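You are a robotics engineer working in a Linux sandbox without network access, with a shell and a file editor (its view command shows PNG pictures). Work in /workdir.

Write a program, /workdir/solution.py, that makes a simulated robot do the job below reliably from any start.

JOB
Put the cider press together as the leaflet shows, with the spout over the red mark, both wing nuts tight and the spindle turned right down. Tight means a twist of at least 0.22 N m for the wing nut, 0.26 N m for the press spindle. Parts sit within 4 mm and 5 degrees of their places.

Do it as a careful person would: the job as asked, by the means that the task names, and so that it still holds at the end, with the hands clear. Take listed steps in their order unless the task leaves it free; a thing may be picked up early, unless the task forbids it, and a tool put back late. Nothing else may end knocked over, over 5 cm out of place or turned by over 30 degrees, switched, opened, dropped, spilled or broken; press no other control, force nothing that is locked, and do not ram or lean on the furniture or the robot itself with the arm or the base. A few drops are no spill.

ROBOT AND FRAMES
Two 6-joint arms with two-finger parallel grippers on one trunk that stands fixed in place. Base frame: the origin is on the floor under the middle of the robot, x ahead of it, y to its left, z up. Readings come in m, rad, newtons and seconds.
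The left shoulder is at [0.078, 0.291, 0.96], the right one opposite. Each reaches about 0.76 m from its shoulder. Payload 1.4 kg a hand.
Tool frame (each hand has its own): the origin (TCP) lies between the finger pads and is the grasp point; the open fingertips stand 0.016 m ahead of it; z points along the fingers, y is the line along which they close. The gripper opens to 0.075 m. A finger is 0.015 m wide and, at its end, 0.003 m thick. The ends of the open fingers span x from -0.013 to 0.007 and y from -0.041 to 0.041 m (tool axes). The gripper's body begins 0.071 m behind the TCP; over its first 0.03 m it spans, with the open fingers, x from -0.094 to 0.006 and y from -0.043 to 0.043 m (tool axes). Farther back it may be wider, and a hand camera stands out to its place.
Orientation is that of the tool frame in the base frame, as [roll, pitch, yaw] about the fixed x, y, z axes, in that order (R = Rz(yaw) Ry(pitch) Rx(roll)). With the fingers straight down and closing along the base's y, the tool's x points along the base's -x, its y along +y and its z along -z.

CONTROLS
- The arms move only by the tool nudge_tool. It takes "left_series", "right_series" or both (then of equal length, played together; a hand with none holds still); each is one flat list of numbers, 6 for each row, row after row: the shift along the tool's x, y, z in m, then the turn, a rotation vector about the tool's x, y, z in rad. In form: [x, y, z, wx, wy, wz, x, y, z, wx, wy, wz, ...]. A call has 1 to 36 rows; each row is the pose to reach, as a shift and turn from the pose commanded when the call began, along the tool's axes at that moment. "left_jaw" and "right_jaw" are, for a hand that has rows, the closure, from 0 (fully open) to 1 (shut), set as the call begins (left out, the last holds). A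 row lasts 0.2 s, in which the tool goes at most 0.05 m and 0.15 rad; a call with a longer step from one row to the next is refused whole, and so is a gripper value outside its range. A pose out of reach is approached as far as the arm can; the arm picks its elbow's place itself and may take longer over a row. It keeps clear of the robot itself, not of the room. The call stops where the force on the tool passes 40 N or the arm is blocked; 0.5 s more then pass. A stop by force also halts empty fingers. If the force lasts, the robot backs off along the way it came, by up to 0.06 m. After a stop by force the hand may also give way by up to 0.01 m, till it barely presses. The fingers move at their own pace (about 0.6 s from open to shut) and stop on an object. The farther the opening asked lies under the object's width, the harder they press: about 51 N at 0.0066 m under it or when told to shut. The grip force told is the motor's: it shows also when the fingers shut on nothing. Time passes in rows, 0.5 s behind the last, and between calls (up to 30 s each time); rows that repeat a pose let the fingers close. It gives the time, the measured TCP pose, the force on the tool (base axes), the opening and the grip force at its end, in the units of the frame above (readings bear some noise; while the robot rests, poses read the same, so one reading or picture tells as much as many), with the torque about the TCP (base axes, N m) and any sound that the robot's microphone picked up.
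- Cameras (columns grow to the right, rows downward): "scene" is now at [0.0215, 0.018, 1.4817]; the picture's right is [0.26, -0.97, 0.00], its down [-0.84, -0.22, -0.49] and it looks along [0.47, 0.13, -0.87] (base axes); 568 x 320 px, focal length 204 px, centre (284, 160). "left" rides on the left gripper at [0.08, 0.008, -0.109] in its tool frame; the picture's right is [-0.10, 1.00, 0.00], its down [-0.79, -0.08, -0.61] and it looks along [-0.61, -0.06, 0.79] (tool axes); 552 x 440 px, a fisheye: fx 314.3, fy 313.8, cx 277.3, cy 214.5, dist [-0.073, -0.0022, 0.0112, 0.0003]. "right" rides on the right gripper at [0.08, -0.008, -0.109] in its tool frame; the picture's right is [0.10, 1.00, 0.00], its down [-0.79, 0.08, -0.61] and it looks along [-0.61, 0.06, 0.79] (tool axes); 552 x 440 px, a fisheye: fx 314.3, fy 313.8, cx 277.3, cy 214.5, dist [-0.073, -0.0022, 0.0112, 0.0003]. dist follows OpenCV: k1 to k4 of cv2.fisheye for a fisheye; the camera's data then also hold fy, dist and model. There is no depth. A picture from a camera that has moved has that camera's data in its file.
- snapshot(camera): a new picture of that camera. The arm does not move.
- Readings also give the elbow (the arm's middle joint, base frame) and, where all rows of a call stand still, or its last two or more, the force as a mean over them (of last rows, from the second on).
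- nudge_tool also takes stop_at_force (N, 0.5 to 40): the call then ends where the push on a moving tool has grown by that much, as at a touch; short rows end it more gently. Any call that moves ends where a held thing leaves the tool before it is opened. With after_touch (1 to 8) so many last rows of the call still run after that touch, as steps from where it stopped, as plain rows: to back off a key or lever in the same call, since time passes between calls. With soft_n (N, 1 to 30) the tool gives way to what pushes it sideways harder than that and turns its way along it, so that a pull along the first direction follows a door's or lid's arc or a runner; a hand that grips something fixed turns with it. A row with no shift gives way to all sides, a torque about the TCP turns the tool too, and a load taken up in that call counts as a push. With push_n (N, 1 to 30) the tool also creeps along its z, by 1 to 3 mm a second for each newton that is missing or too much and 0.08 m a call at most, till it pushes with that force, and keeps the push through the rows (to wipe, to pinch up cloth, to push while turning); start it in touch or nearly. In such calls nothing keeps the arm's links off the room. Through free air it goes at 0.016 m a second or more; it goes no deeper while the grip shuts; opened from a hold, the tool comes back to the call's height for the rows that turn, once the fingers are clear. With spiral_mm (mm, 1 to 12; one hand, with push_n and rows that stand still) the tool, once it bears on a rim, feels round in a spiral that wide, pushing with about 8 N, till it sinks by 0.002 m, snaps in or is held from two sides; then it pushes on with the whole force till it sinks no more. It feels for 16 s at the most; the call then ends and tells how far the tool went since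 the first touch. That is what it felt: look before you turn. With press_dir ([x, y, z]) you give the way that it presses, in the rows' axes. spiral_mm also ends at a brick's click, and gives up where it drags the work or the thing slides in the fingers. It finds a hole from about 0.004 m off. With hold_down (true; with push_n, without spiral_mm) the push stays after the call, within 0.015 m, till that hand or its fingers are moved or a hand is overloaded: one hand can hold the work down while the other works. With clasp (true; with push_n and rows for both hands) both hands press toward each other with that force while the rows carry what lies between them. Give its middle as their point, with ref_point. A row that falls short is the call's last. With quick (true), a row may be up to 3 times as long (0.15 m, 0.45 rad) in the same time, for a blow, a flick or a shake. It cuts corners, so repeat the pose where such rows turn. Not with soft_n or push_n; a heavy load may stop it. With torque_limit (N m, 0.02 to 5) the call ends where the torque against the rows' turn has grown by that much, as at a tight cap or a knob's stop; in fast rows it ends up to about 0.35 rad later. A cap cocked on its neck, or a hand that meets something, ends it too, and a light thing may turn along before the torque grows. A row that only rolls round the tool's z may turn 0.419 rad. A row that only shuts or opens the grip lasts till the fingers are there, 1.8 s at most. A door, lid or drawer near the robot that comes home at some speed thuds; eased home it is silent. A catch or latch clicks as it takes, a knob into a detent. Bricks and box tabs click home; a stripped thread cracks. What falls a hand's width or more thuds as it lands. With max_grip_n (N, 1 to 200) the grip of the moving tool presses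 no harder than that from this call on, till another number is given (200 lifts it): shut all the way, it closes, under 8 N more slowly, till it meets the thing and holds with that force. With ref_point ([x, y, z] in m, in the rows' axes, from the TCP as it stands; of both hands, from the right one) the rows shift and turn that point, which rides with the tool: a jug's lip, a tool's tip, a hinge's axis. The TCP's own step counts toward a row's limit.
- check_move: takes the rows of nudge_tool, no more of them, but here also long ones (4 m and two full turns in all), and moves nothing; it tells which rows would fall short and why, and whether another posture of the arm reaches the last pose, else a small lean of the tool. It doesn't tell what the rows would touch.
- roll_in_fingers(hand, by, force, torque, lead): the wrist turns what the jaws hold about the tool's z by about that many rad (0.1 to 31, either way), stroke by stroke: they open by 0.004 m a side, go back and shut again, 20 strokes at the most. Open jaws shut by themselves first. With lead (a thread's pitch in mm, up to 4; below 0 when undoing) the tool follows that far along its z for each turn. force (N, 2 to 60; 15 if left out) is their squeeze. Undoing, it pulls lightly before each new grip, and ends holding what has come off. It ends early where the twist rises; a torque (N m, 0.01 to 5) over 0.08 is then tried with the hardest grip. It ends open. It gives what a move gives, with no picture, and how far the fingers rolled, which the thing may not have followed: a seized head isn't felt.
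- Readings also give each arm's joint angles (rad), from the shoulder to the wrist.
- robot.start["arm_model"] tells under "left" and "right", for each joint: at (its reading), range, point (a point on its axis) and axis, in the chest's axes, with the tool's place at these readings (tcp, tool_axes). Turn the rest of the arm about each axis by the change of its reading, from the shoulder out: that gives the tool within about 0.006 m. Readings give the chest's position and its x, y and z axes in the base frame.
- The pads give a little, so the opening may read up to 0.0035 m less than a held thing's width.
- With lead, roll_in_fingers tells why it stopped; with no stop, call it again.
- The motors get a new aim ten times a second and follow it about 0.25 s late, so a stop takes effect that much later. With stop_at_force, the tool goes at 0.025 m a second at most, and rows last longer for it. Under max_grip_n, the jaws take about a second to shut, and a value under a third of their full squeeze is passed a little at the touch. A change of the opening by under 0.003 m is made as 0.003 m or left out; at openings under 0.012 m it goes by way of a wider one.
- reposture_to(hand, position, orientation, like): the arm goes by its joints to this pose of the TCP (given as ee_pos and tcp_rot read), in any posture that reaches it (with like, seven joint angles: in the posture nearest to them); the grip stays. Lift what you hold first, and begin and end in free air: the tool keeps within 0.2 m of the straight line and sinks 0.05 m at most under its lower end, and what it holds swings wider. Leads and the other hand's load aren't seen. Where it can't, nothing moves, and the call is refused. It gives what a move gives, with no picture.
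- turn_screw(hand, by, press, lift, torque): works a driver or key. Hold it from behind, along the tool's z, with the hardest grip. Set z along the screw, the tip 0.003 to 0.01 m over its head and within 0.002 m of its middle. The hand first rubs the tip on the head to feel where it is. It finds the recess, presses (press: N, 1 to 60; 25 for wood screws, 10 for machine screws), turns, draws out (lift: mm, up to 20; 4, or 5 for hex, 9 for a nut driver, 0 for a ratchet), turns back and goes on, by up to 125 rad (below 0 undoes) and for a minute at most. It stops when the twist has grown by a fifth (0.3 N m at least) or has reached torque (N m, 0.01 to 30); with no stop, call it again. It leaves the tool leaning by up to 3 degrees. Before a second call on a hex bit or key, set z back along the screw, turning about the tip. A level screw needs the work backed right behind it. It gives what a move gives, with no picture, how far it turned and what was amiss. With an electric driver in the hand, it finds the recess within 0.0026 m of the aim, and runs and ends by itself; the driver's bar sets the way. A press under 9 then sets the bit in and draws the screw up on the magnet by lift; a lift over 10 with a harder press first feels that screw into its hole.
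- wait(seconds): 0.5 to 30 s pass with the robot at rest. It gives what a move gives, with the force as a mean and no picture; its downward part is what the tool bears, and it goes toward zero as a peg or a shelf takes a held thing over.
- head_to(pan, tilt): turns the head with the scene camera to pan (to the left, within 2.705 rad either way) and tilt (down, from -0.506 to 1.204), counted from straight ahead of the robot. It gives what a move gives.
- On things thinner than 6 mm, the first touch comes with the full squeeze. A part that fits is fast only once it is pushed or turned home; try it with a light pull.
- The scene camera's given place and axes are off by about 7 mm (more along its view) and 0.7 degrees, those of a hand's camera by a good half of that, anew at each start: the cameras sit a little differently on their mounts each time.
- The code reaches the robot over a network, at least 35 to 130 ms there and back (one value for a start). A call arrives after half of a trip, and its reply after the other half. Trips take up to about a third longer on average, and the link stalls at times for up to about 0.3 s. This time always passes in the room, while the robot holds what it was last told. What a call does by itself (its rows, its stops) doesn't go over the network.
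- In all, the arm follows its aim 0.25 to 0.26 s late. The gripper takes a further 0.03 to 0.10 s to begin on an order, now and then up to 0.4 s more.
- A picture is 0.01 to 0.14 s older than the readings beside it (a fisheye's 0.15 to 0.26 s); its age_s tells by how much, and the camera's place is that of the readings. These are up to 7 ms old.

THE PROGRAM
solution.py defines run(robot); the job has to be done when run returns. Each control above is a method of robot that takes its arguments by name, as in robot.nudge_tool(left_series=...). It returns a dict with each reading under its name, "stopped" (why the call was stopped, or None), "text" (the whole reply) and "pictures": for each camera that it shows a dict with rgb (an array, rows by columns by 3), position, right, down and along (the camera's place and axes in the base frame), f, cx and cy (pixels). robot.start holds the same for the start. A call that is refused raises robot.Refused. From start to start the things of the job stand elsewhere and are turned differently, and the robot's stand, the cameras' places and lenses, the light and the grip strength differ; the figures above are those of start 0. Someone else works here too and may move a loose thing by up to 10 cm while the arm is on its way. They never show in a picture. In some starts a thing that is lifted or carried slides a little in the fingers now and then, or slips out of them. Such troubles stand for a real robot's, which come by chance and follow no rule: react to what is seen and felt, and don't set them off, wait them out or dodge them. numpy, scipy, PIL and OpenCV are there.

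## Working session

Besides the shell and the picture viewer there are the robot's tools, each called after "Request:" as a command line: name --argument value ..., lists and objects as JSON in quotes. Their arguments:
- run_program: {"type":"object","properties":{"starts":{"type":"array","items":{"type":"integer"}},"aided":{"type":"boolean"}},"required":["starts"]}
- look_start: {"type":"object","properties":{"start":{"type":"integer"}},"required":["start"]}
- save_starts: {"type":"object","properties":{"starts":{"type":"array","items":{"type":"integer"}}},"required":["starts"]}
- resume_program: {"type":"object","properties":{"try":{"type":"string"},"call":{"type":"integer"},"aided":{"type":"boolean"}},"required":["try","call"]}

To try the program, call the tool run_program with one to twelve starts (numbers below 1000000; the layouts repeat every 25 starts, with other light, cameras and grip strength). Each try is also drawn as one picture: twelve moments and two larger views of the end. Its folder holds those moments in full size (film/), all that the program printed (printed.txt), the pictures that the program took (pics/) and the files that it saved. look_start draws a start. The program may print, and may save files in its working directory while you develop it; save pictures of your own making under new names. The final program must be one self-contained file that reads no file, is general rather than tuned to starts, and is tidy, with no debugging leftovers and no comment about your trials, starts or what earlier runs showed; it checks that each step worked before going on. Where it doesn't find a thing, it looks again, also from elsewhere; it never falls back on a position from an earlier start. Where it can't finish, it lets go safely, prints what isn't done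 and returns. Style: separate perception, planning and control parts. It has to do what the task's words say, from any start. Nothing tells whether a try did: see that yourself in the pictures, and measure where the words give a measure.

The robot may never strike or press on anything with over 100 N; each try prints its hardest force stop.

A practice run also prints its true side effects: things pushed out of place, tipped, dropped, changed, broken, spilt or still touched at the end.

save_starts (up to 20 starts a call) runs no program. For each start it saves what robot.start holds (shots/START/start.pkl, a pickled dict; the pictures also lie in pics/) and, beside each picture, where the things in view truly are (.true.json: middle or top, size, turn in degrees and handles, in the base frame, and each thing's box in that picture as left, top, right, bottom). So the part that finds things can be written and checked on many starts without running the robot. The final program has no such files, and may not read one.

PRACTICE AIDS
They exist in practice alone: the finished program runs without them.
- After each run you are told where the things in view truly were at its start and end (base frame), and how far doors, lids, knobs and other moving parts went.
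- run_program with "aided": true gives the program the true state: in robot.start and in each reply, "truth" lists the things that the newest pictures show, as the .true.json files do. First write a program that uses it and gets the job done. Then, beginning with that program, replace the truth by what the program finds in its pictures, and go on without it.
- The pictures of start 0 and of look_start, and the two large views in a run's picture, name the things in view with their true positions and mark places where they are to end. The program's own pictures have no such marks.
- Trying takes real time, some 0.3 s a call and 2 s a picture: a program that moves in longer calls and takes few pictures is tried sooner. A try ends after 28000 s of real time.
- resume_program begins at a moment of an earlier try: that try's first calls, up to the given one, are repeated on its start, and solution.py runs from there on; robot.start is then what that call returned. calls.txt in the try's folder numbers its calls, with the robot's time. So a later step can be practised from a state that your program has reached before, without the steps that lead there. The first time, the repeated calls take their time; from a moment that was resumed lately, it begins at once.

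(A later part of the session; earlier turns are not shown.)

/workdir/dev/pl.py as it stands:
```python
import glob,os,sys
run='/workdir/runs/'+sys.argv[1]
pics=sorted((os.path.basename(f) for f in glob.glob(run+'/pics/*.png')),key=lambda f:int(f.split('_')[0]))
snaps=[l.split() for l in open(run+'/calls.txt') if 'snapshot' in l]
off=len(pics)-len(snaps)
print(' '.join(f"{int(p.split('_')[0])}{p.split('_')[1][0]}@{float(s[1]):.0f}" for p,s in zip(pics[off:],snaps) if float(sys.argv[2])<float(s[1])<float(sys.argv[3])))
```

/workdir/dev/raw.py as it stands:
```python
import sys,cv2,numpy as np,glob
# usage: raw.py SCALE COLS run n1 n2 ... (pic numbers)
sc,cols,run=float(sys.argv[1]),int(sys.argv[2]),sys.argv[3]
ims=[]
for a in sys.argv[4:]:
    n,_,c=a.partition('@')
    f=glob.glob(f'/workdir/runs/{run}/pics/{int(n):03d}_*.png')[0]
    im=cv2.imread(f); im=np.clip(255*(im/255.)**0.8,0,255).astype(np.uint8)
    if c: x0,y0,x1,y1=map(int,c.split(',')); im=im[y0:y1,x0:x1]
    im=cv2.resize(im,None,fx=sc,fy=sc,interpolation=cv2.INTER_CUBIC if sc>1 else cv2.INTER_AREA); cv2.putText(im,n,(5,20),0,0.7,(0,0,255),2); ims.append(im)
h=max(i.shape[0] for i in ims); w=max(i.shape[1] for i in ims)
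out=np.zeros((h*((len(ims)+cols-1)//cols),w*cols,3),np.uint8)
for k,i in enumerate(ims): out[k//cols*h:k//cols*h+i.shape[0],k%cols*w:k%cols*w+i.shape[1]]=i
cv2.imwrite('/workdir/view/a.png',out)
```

View /workdir/view/a.png

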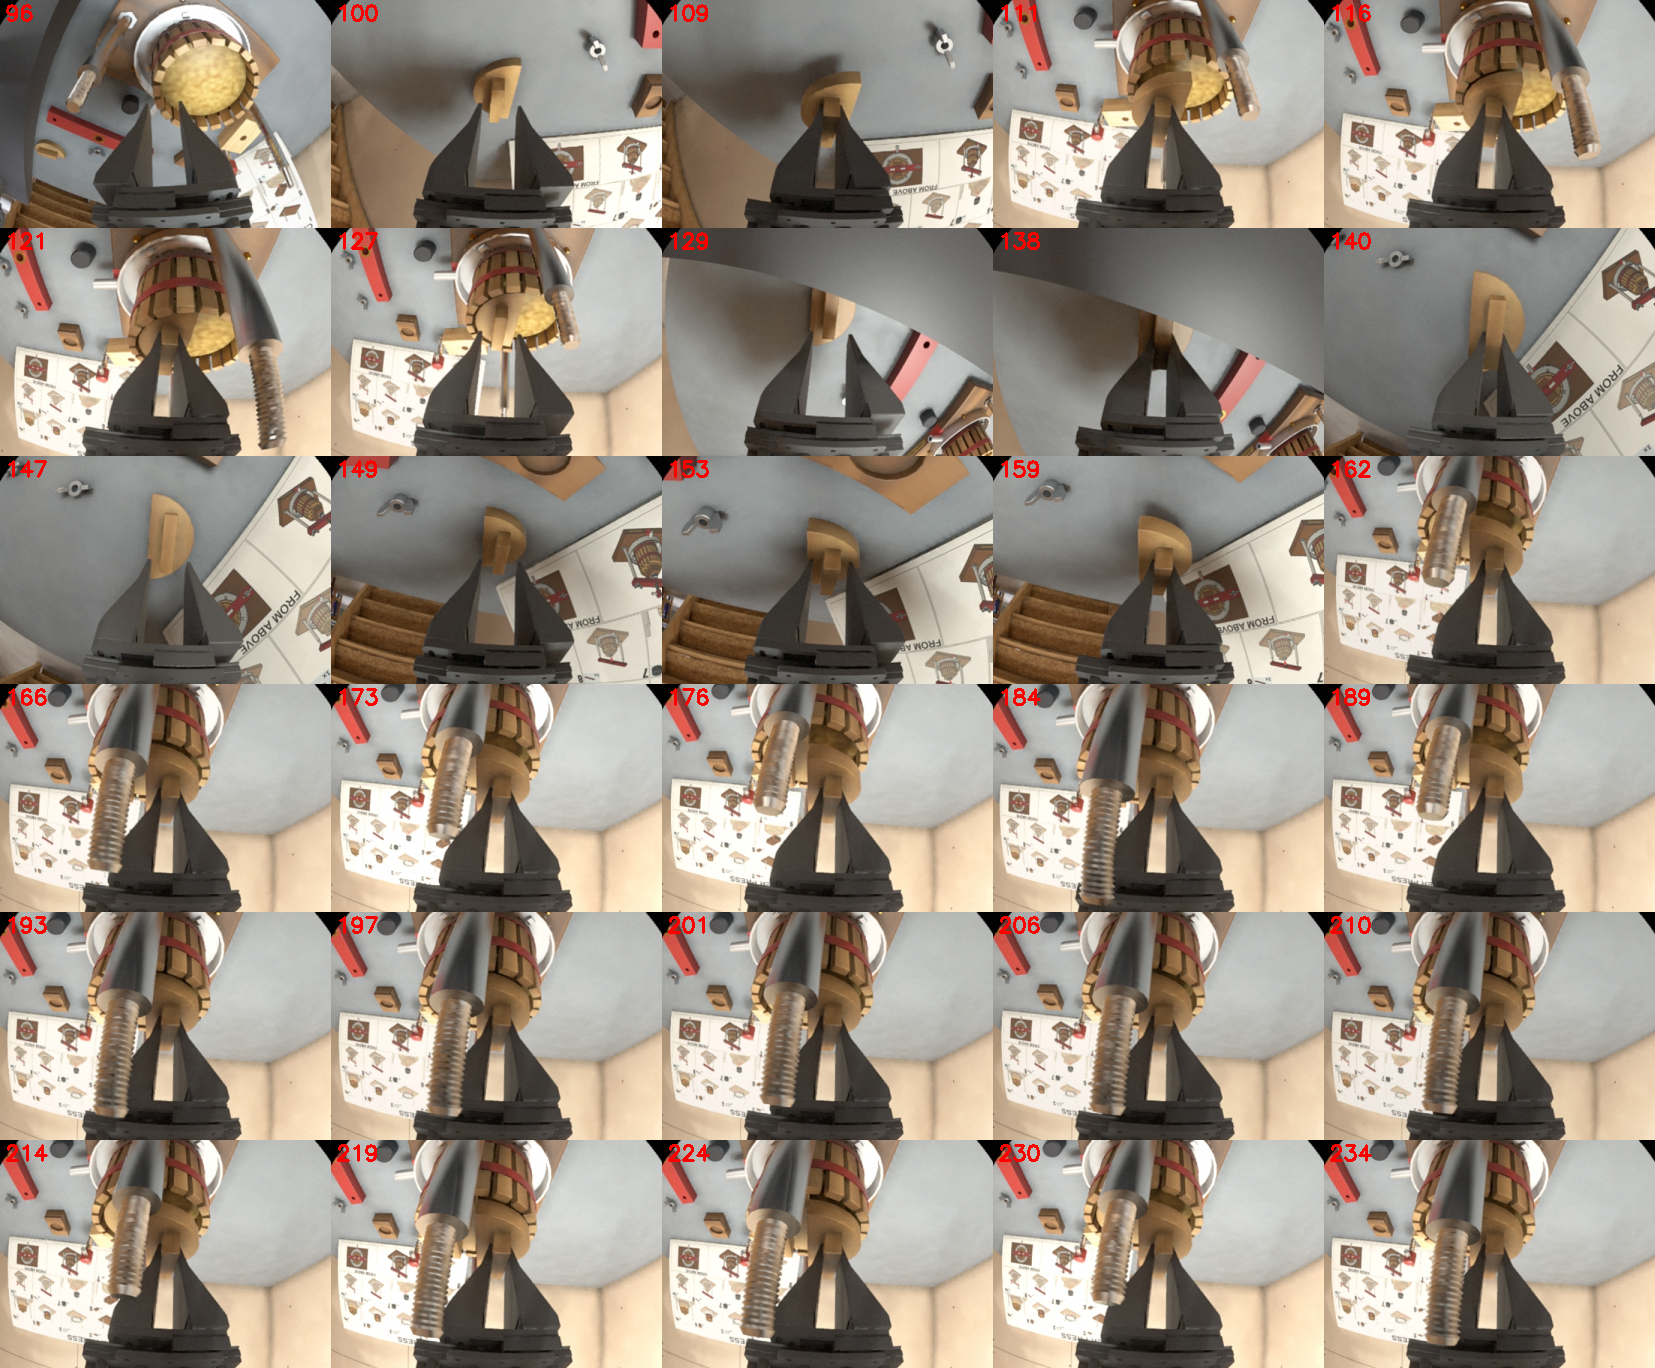

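```bash
cd /workdir && python dev/raw.py 0.6 5 040_start289 $(for n in 286 293 297 310 320 337 351 364 382 423 427 439 459 471 503; do echo $n@0,0,552,380; done); python3 dev/pl.py 040_start276 380 1000
```

```text
273l@382 275l@384 277l@386 282l@390 287l@396 290l@408 295l@413 300l@420 302l@428 305l@431 311l@437 313l@443 316l@447 321l@455 324l@461 328l@465 330l@467 332l@469 337l@475 339l@480 341l@484 345l@488 351l@497 354l@499 358l@504 360l@510 363l@514 366l@518 371l@524 373l@530 377l@535 379l@537 381l@539 387l@546 390r@555 393r@559 397r@565 400r@575 404r@581 408r@585 410r@587 412r@589 414r@591 416r@593 418r@594 420r@597 422r@599 426r@604 429r@606 431r@608 433r@609 434r@610 436r@612 440r@623 442r@633 445r@640 447r@649 450l@659 453l@672 456l@677 458l@682 461r@700 464r@704 472r@718 474r@722 477l@731 479l@737 481l@749 485l@754 492l@768 494l@776 497l@780 504l@791 507l@799 510l@802 518l@817 521r@837 524r@840 532r@856 534r@860 536r@865 539l@884 543l@888 550l@900 553r@917 556r@920 564r@934 566r@941 568r@947 570r@954 572r@962 575l@981 580l@986
```

View /workdir/view/a.png

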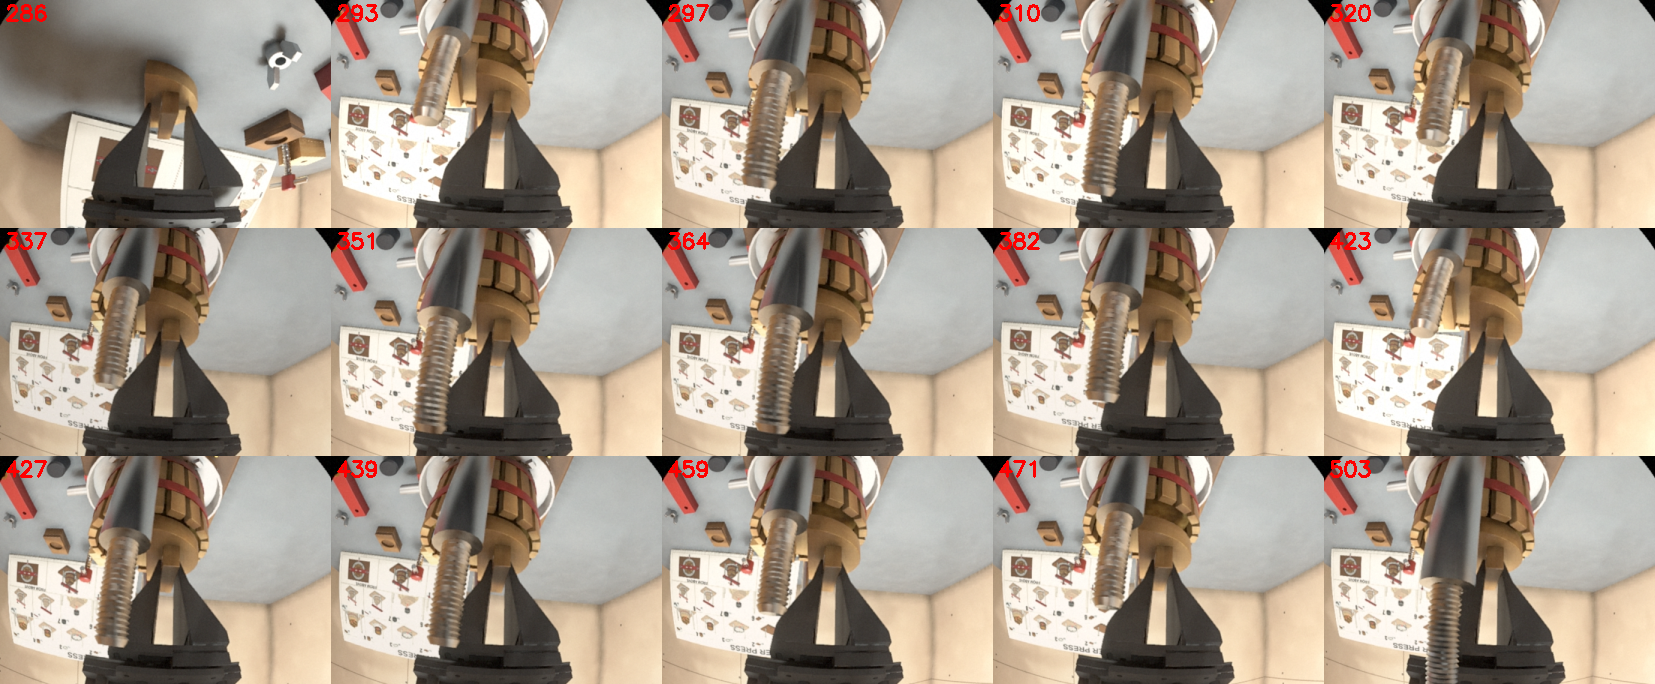

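```bash
cd /workdir && python dev/raw.py 0.6 5 040_start276 $(for n in 390 393 397 400 404 408 410 412 414 416 418 420 422 426 429 431 433 434 436 440 442 445 447 450 453 456 458 461 464 472; do echo $n@0,0,552,380; done)
```

```text
(no output)
```

View /workdir/view/a.png

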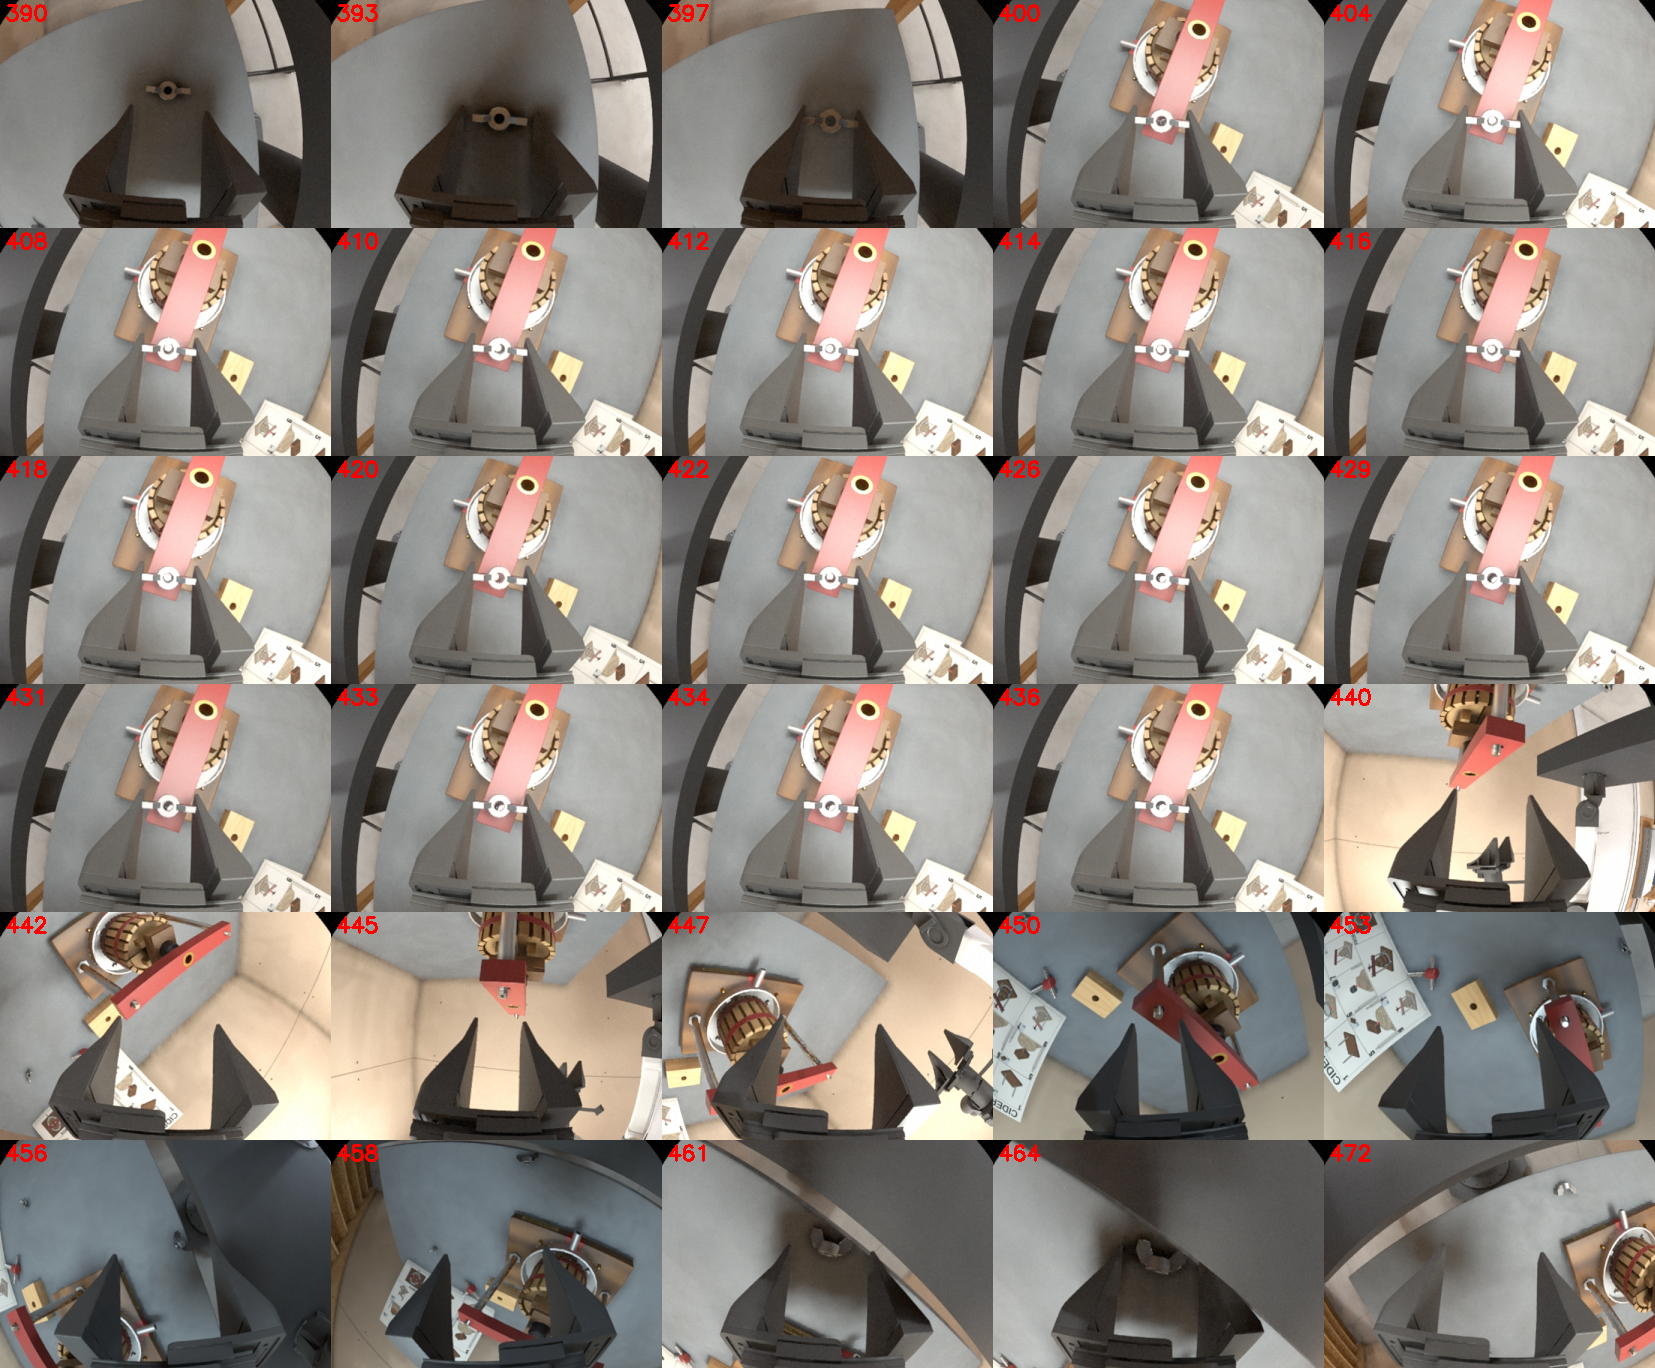

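```bash
cd /workdir && python dev/raw.py 2.2 5 040_start276 $(for n in 400 404 408 410 412 414 416 418 420 422 426 429 431 433 436; do echo $n@210,150,350,260; done); sed -n 398,442p runs/040_start276/calls.txt | tr '\n' ';'; cp view/a.png view/b.png;  python3 dev/pl.py 040_start276 980 1500; python dev/raw.py 0.5 6 040_start276 $(for n in 474 477 481 485 492 494 497 504 507 510 518 521 524 532 534 536 539 543 550 553 556 564 566 568 570 572 575 580; do echo $n@0,0,552,380; done)
```

```text
398 622.8 s snapshot;399 633.2 s nudge_tool;400 633.4 s snapshot;401 639.7 s nudge_tool;402 639.8 s snapshot;403 648.8 s nudge_tool;404 649.0 s snapshot;405 655.1 s nudge_tool;406 659.0 s nudge_tool;407 659.1 s snapshot;408 668.2 s nudge_tool;409 672.4 s nudge_tool;410 672.5 s snapshot;411 677.2 s nudge_tool;412 677.3 s snapshot;413 682.3 s nudge_tool;414 682.4 s snapshot;415 693.4 s nudge_tool;416 699.4 s nudge_tool;417 699.5 s snapshot;418 702.2 s nudge_tool;419 703.6 s nudge_tool;420 703.7 s snapshot;421 706.1 s nudge_tool;422 707.4 s nudge_tool;423 708.6 s nudge_tool;424 710.5 s nudge_tool;425 713.3 s nudge_tool;426 717.8 s nudge_tool;427 718.0 s snapshot;428 721.9 s nudge_tool;429 722.0 s snapshot;430 727.9 s nudge_tool;431 730.8 s nudge_tool;432 730.9 s snapshot;433 736.6 s nudge_tool;434 736.7 s snapshot;435 749.3 s nudge_tool;436 749.4 s snapshot;437 752.0 s nudge_tool;438 753.5 s nudge_tool;439 753.6 s snapshot;440 756.6 s nudge_tool;441 758.0 s nudge_tool;442 764.2 s nudge_tool;575l@981 580l@986 588l@1004 591r@1017 595r@1022 599r@1029 601r@1036 608r@1044 611r@1052 613r@1061 615r@1071 617r@1076 619r@1082 621r@1090 624r@1102 627r@1106 634r@1117 636r@1126 639r@1129 646r@1142 648r@1151 651r@1155 659r@1167 661r@1174 664r@1177 671r@1192 673r@1201 676r@1205 684r@1220 687r@1229 691r@1233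 699r@1245 701r@1254 704r@1257 711r@1267 713r@1276 717r@1280 724r@1291 727r@1300 730r@1305 737r@1315 739r@1324 742r@1328 750r@1339 753r@1347 755r@1363 758r@1371 760r@1377 762r@1383 764r@1390 766r@1398 768r@1405 771r@1408 777r@1416 779r@1423 783r@1428 787r@1432 789r@1434 791r@1436 793r@1438 795r@1440 797r@1442 800r@1444 802r@1447 805r@1450 807r@1453 809r@1454 811r@1456 813r@1459 815r@1461 818r@1465 820r@1467 822r@1469 824r@1471 826r@1475 828r@1477 830r@1478
```

View /workdir/view/b.png

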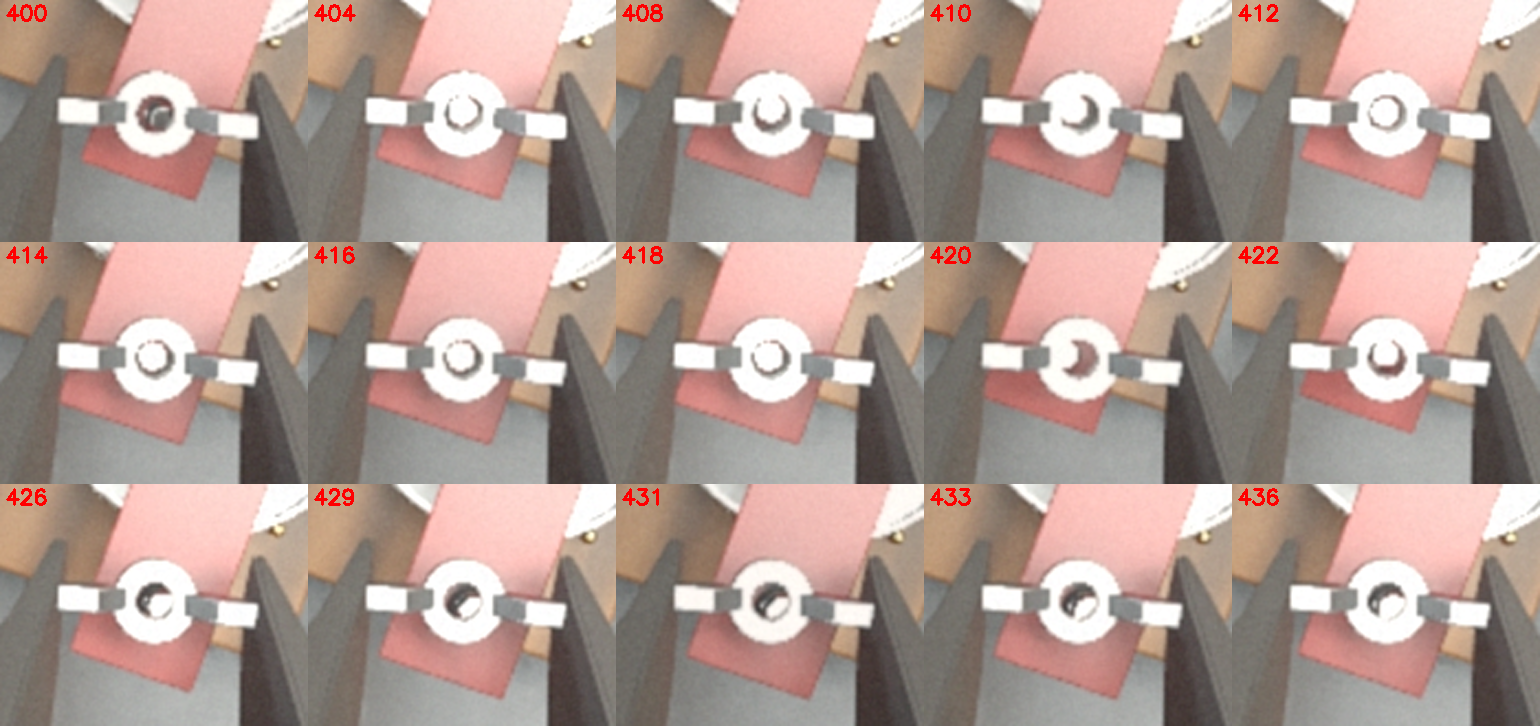

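View /workdir/view/a.png

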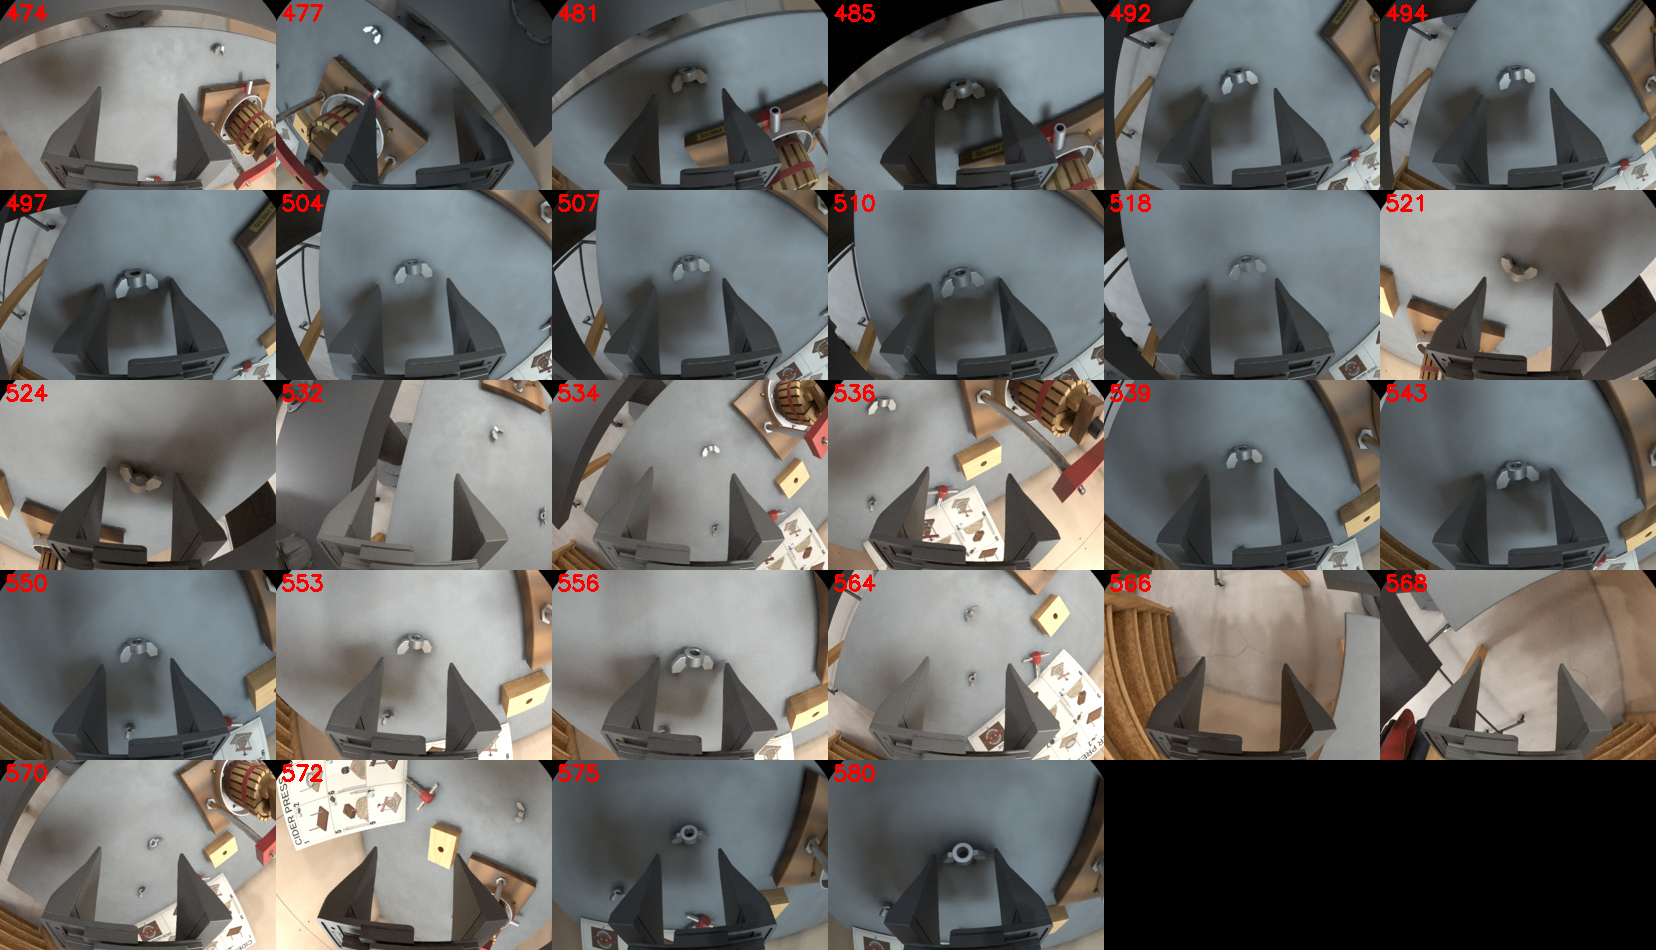

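```bash
cd /workdir && python dev/raw.py 0.55 9 040_start276 $(for n in 588 591 595 601 608 611 624 627 634 636 639 646 648 651 659 661 664 671 673 676 684 687 691 699 701 704 711 713 717 724 727 730 737 739 742 750 753 755 758 766 768 771 777 779 830; do echo $n@110,30,440,330; done); sed -n 420,590p src/30_planning.py
```

```text
            order = np.argsort(0.3 * np.minimum(cost + grasps.cost, 20) - np.minimum(ease, 2) + 80 * shove)
            best = order[:40].repeat(15)
        return select(grasps, order[ease[order] > least_ease][:60])

    def barred(self, body):
        """Whether the hands will hardly get at the body once its turn has come."""
        with self.at_turn_of(body):
            return not (np.isfinite(list(self.picks(body, grasps_of(body.kind)).values())).any()
                        or any(len(self.loose_grasps(side, body, 1.5).cost) for side in self.world.arms))

    def hauls(self, side, body, least_ease, count=1500):
        """Ways by which a hand can drag the body, or hop it, to a free spot; with the grasps and the costs."""
        grasps = self.loose_grasps(side, body, least_ease)
        if not len(grasps.cost):
            return []
        grasps = select(grasps, self.rng.integers(len(grasps.cost), size=count))
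        shares = np.r_[0, 0:1:9j, 1]
        x, y, yaw = self.rng.uniform([-0.15, -0.15, -1.2], [0.05, 0.15, 1.2], (count, 3)).T[..., None] * shares
        rise = np.where((grasps.cost < WEAK) & (self.rng.random(count) < 0.6), HOP, 0.002)
        ways = body.level_axes @ upright(x, y, np.outer(rise, np.r_[0, [1] * 9, 0]), yaw) @ inv(body.level_axes)
        tools = ways @ (body.pose @ grasps.pose)[:, None]
        cost = self.rate(side, np.hstack([tools, shift(z=LIFT) @ tools[:, -1:]]), grasps.opening, [body], least_ease)
        cost += 0.5 * grasps.cost + 5 * np.hypot(x, y)[:, -1] + 0.5 * np.abs(yaw[:, -1])
        good = np.flatnonzero(np.isfinite(cost) & (self.inset(body, ways[:, -1] @ body.pose) > 0))[:400]
        room = self.body_room(body, ways[good] @ body.pose) if len(good) else np.zeros((0, 1))
        good = good[(room.min(1) > np.minimum(room[:, 0] - 0.001, 0.004)) & (room[:, -1] > 0.008)][:80]
        return [(Haul(side, select(grasps, i), ways[i]), cost[i]) for i in good]

    def haul(self, body, eases):
        """The haul that leaves the body best placed, at the first of the eases at which there is one; or else None."""
        for least_ease in eases:
            found = [entry for side in self.world.arms for entry in self.hauls(side, body, least_ease)]
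            if found:
                hauls, costs = zip(*found)
                later = np.arange(-2, 3)[:, None]       # turns that further hauls could add
                axes = body.level_axes
                ends = np.array([haul.way[-1] for haul in hauls]) @ axes @ turn(EZ, later) @ inv(axes) @ body.pose
                onward = self.prospects(body, ends.reshape(-1, 4, 4)).reshape(len(later), -1) + 9 * np.sqrt(abs(later))
                return hauls[np.argmin(0.5 * np.array(costs) + onward.min(0))]
        return None

    # ---- screws

    def runs(self, side, body, grasps, poses, most, least_ease=1.0):
        """For each grasp of a screw at its pose, how far the hand turns it clockwise, and that stroke's cost."""
        steps, total = np.full(len(grasps.pose), -1), np.zeros(len(grasps.pose))
        left = np.arange(len(steps))
        for step in range(int(most / STEP) + 1):
            tools = (poses @ screwed(body.kind, step * STEP) @ grasps.pose)[left]
            stations = np.stack([tools, shift(z=CLEAR) @ tools], 1)
            cost = self.rate(side, stations, grasps.opening[left], [body], least_ease)
            left, cost = left[np.isfinite(cost)], cost[np.isfinite(cost)]
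            steps[left], total[left] = step, total[left] + cost
        return steps * STEP, total / np.maximum(steps + 1, 1) + grasps.cost

    def stroke(self, body, most, busy):
        """The best hand, grasp and angle for turning a screw on; the hand that is already busy there is preferred."""
        grasps, found = twists_of(body.kind), []
        for side in self.world.arms:
            runs, costs = self.runs(side, body, grasps, plumb(body.pose), most)
            merit = np.where(runs > 0, 2 * np.log(np.maximum(runs, STEP)) - costs + 2 * (side == busy), -np.inf)
            found.append((merit.max(), side, select(grasps, merit.argmax()), runs[merit.argmax()]))
        if max(found)[0] == -np.inf:
            raise Trouble(f"no hand can turn the {body.kind}")
        return max(found)[1:]


class Route:
    """The search for a way of one arm that is clear of everything. A vessel in the hand stays upright."""

    BERTHS = 0.016, 0.01, 0.006     # the room that a way keeps, once it is away from its ends

    def __init__(self, planner, side, goal, opening):
        self.planner, self.side, self.opening, self.rng = planner, side, opening, planner.rng
        self.arm, self.load = planner.world.arms[side], planner.world.load(side)
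        self.level = self.load is not None and self.load.kind in VESSELS
        self.ends = np.array([planner.world.joints[side], goal])
        self.end_room = planner.clearance(side, self.ends, opening, self.load)
        self.end_tools = self.arm.true_chain(self.ends)[-1]
        self.berth = self.BERTHS[0]

    def _lack(self, q, berth):
        """How much room is lacking for that berth at each of the joint angles."""
        tools = self.arm.true_chain(q)[-1]
        distance, angle = gap(tools[..., None, :, :], self.end_tools)
        needed = np.minimum((self.end_room - 0.002 + 7 * berth * (distance + 0.1 * angle)).min(-1), berth)
        spills = self.level and tilt_of(tools @ self.load.pose) > tilt_of(self.end_tools @ self.load.pose).max() + 0.2
        return needed - self.planner.clearance(self.side, q, self.opening, self.load) + spills

    def _way(self, a, b, berth):
        """The free beginning of the straight way from a to b, and whether that is all of it."""
        q = np.linspace(a, b, int(100 * np.abs(b - a) @ self.arm.LEVERS) + 3)
        good = self._lack(q[1:], berth) < 0
        return (q[1:], True) if good.all() else (q[1:max(1, good.argmin() - 1)], False)

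    def _column(self, end):
        """Paths that lead straight up from one of the ends."""
        q, margin = self.arm.joints(shift(z=np.linspace(0, 0.25, 81)) @ self.end_tools[end], 2)
        q[0] = self.ends[end]
        free = np.cumprod((margin[1:] > min(margin[0], 0.06) - 0.01) & (self._lack(q[1:], self.berth) < 0.001)).sum()
        return [q[:count + 1] for count in range(0, free + 1, 10)]

    def _waypoints(self, count):
        share = np.clip(self.rng.uniform(-0.6, 1.6, count), 0, 1)[:, None]
        q = self.ends[0] + share * (self.ends[1] - self.ends[0])
        scale = self.rng.uniform(0.1, 1, (count, 1))
        if self.level:
            poses = self.arm.true_chain(q)[-1] @ self.load.pose
            moved = poses[:, :3, 3] + scale * (self.rng.normal(0, 0.08, (count, 3)) + [0, 0, 0.1])
            yaw = yaw_of(poses) + scale[:, 0] ** 2 * self.rng.normal(0, 1.2, count)
            q, margin = self.arm.joints(upright(*moved.T, yaw) @ inv(self.load.pose), 1)
        else:
            q = q + scale * self.rng.normal([0, -0.2, -0.1, 0, 0, 0], [0.25, 0.25, 0.25, 0.3, 0.25, 0.3], (count, 6))
            q, margin = self.arm.ideal_joints(self.arm.chain(q)[-1])
        q = q[margin > 0.03]
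        return q[self.planner.clearance(self.side, q, self.opening, self.load) > self.berth / 2]

    def _grow(self, tree, target):
        """Extends the nearest path of the tree toward the target."""
        path = min(tree, key=lambda path: np.abs(path[-1] - target) @ self.arm.LEVERS)
        way, whole = self._way(path[-1], target, self.berth)
        if len(way):
            tree.append(np.vstack([path, way]))
        return np.vstack([path, way]), whole

    def _shorten(self, path):
        """Takes short cuts that have no less room than what they replace."""
        for _ in range(25):
            i, j = np.sort(np.clip(self.rng.integers(-len(path) // 4, len(path) * 5 // 4, 2), 0, len(path) - 1))
            way, whole = self._way(path[i], path[j], self.berth)
            if whole and len(way) < j - i:
                old, new = (self._lack(q, self.BERTHS[0]).max(initial=0) for q in (path[i:j + 1], way))
                path = np.vstack([path[:i + 1], way, path[j + 1:]]) if new <= old else path
        return path

    def _widen(self, path):
        """Bends the way away from what it passes closely."""
        for _ in range(30):
            lack = np.maximum(self._lack(path, self.BERTHS[0]), 0)
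            if lack.max() < 0.002:
                break
            i = (lack * self.rng.uniform(0.5, 1, len(path))).argmax()
            bend = np.interp(np.arange(len(path)), (max(i - 20, 0), i, min(i + 20, len(path) - 1)), (0, 1, 0))
            pushes = self.rng.normal(0, np.linspace(0, 0.006, 30), (6, 1, 30)).T / self.arm.LEVERS
            trials = path + bend[:, None] * pushes
            bent = trials[:, np.flatnonzero(bend)]
            margin = self.arm.ideal_joints(self.arm.chain(bent)[-1])[1].min(1)
            cost = (np.maximum(self._lack(bent, self.BERTHS[0]), 0) ** 3).sum(1) + (margin < min(margin[0], 0.03))
            path = trials[cost.argmin()]
        return path

    def find(self):
        """Closely spaced joint angles from here to the goal. Where no wide way is found, a narrower one will do."""
        trees = [], []
        for self.berth, count in zip(self.BERTHS, (120, 300, 1500)):
            way, whole = self._way(*self.ends, self.berth)
            if whole:
                return self._widen(np.vstack([self.ends[0], way]))[1:]
            for end, tree in enumerate(trees):
                tree.extend(self._column(end))
            for i, waypoint in enumerate(self._waypoints(count * (1 + 2 * self.level))):
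                one, _ = self._grow(trees[i % 2], waypoint)
                other, whole = self._grow(trees[1 - i % 2], one[-1])
                if whole:
                    path = np.vstack([one, other[-2::-1]])
                    return self._widen(self._shorten(path[::-1] if i % 2 else path))[1:]
        raise Trouble(f"no free way for the {self.side} arm")
```

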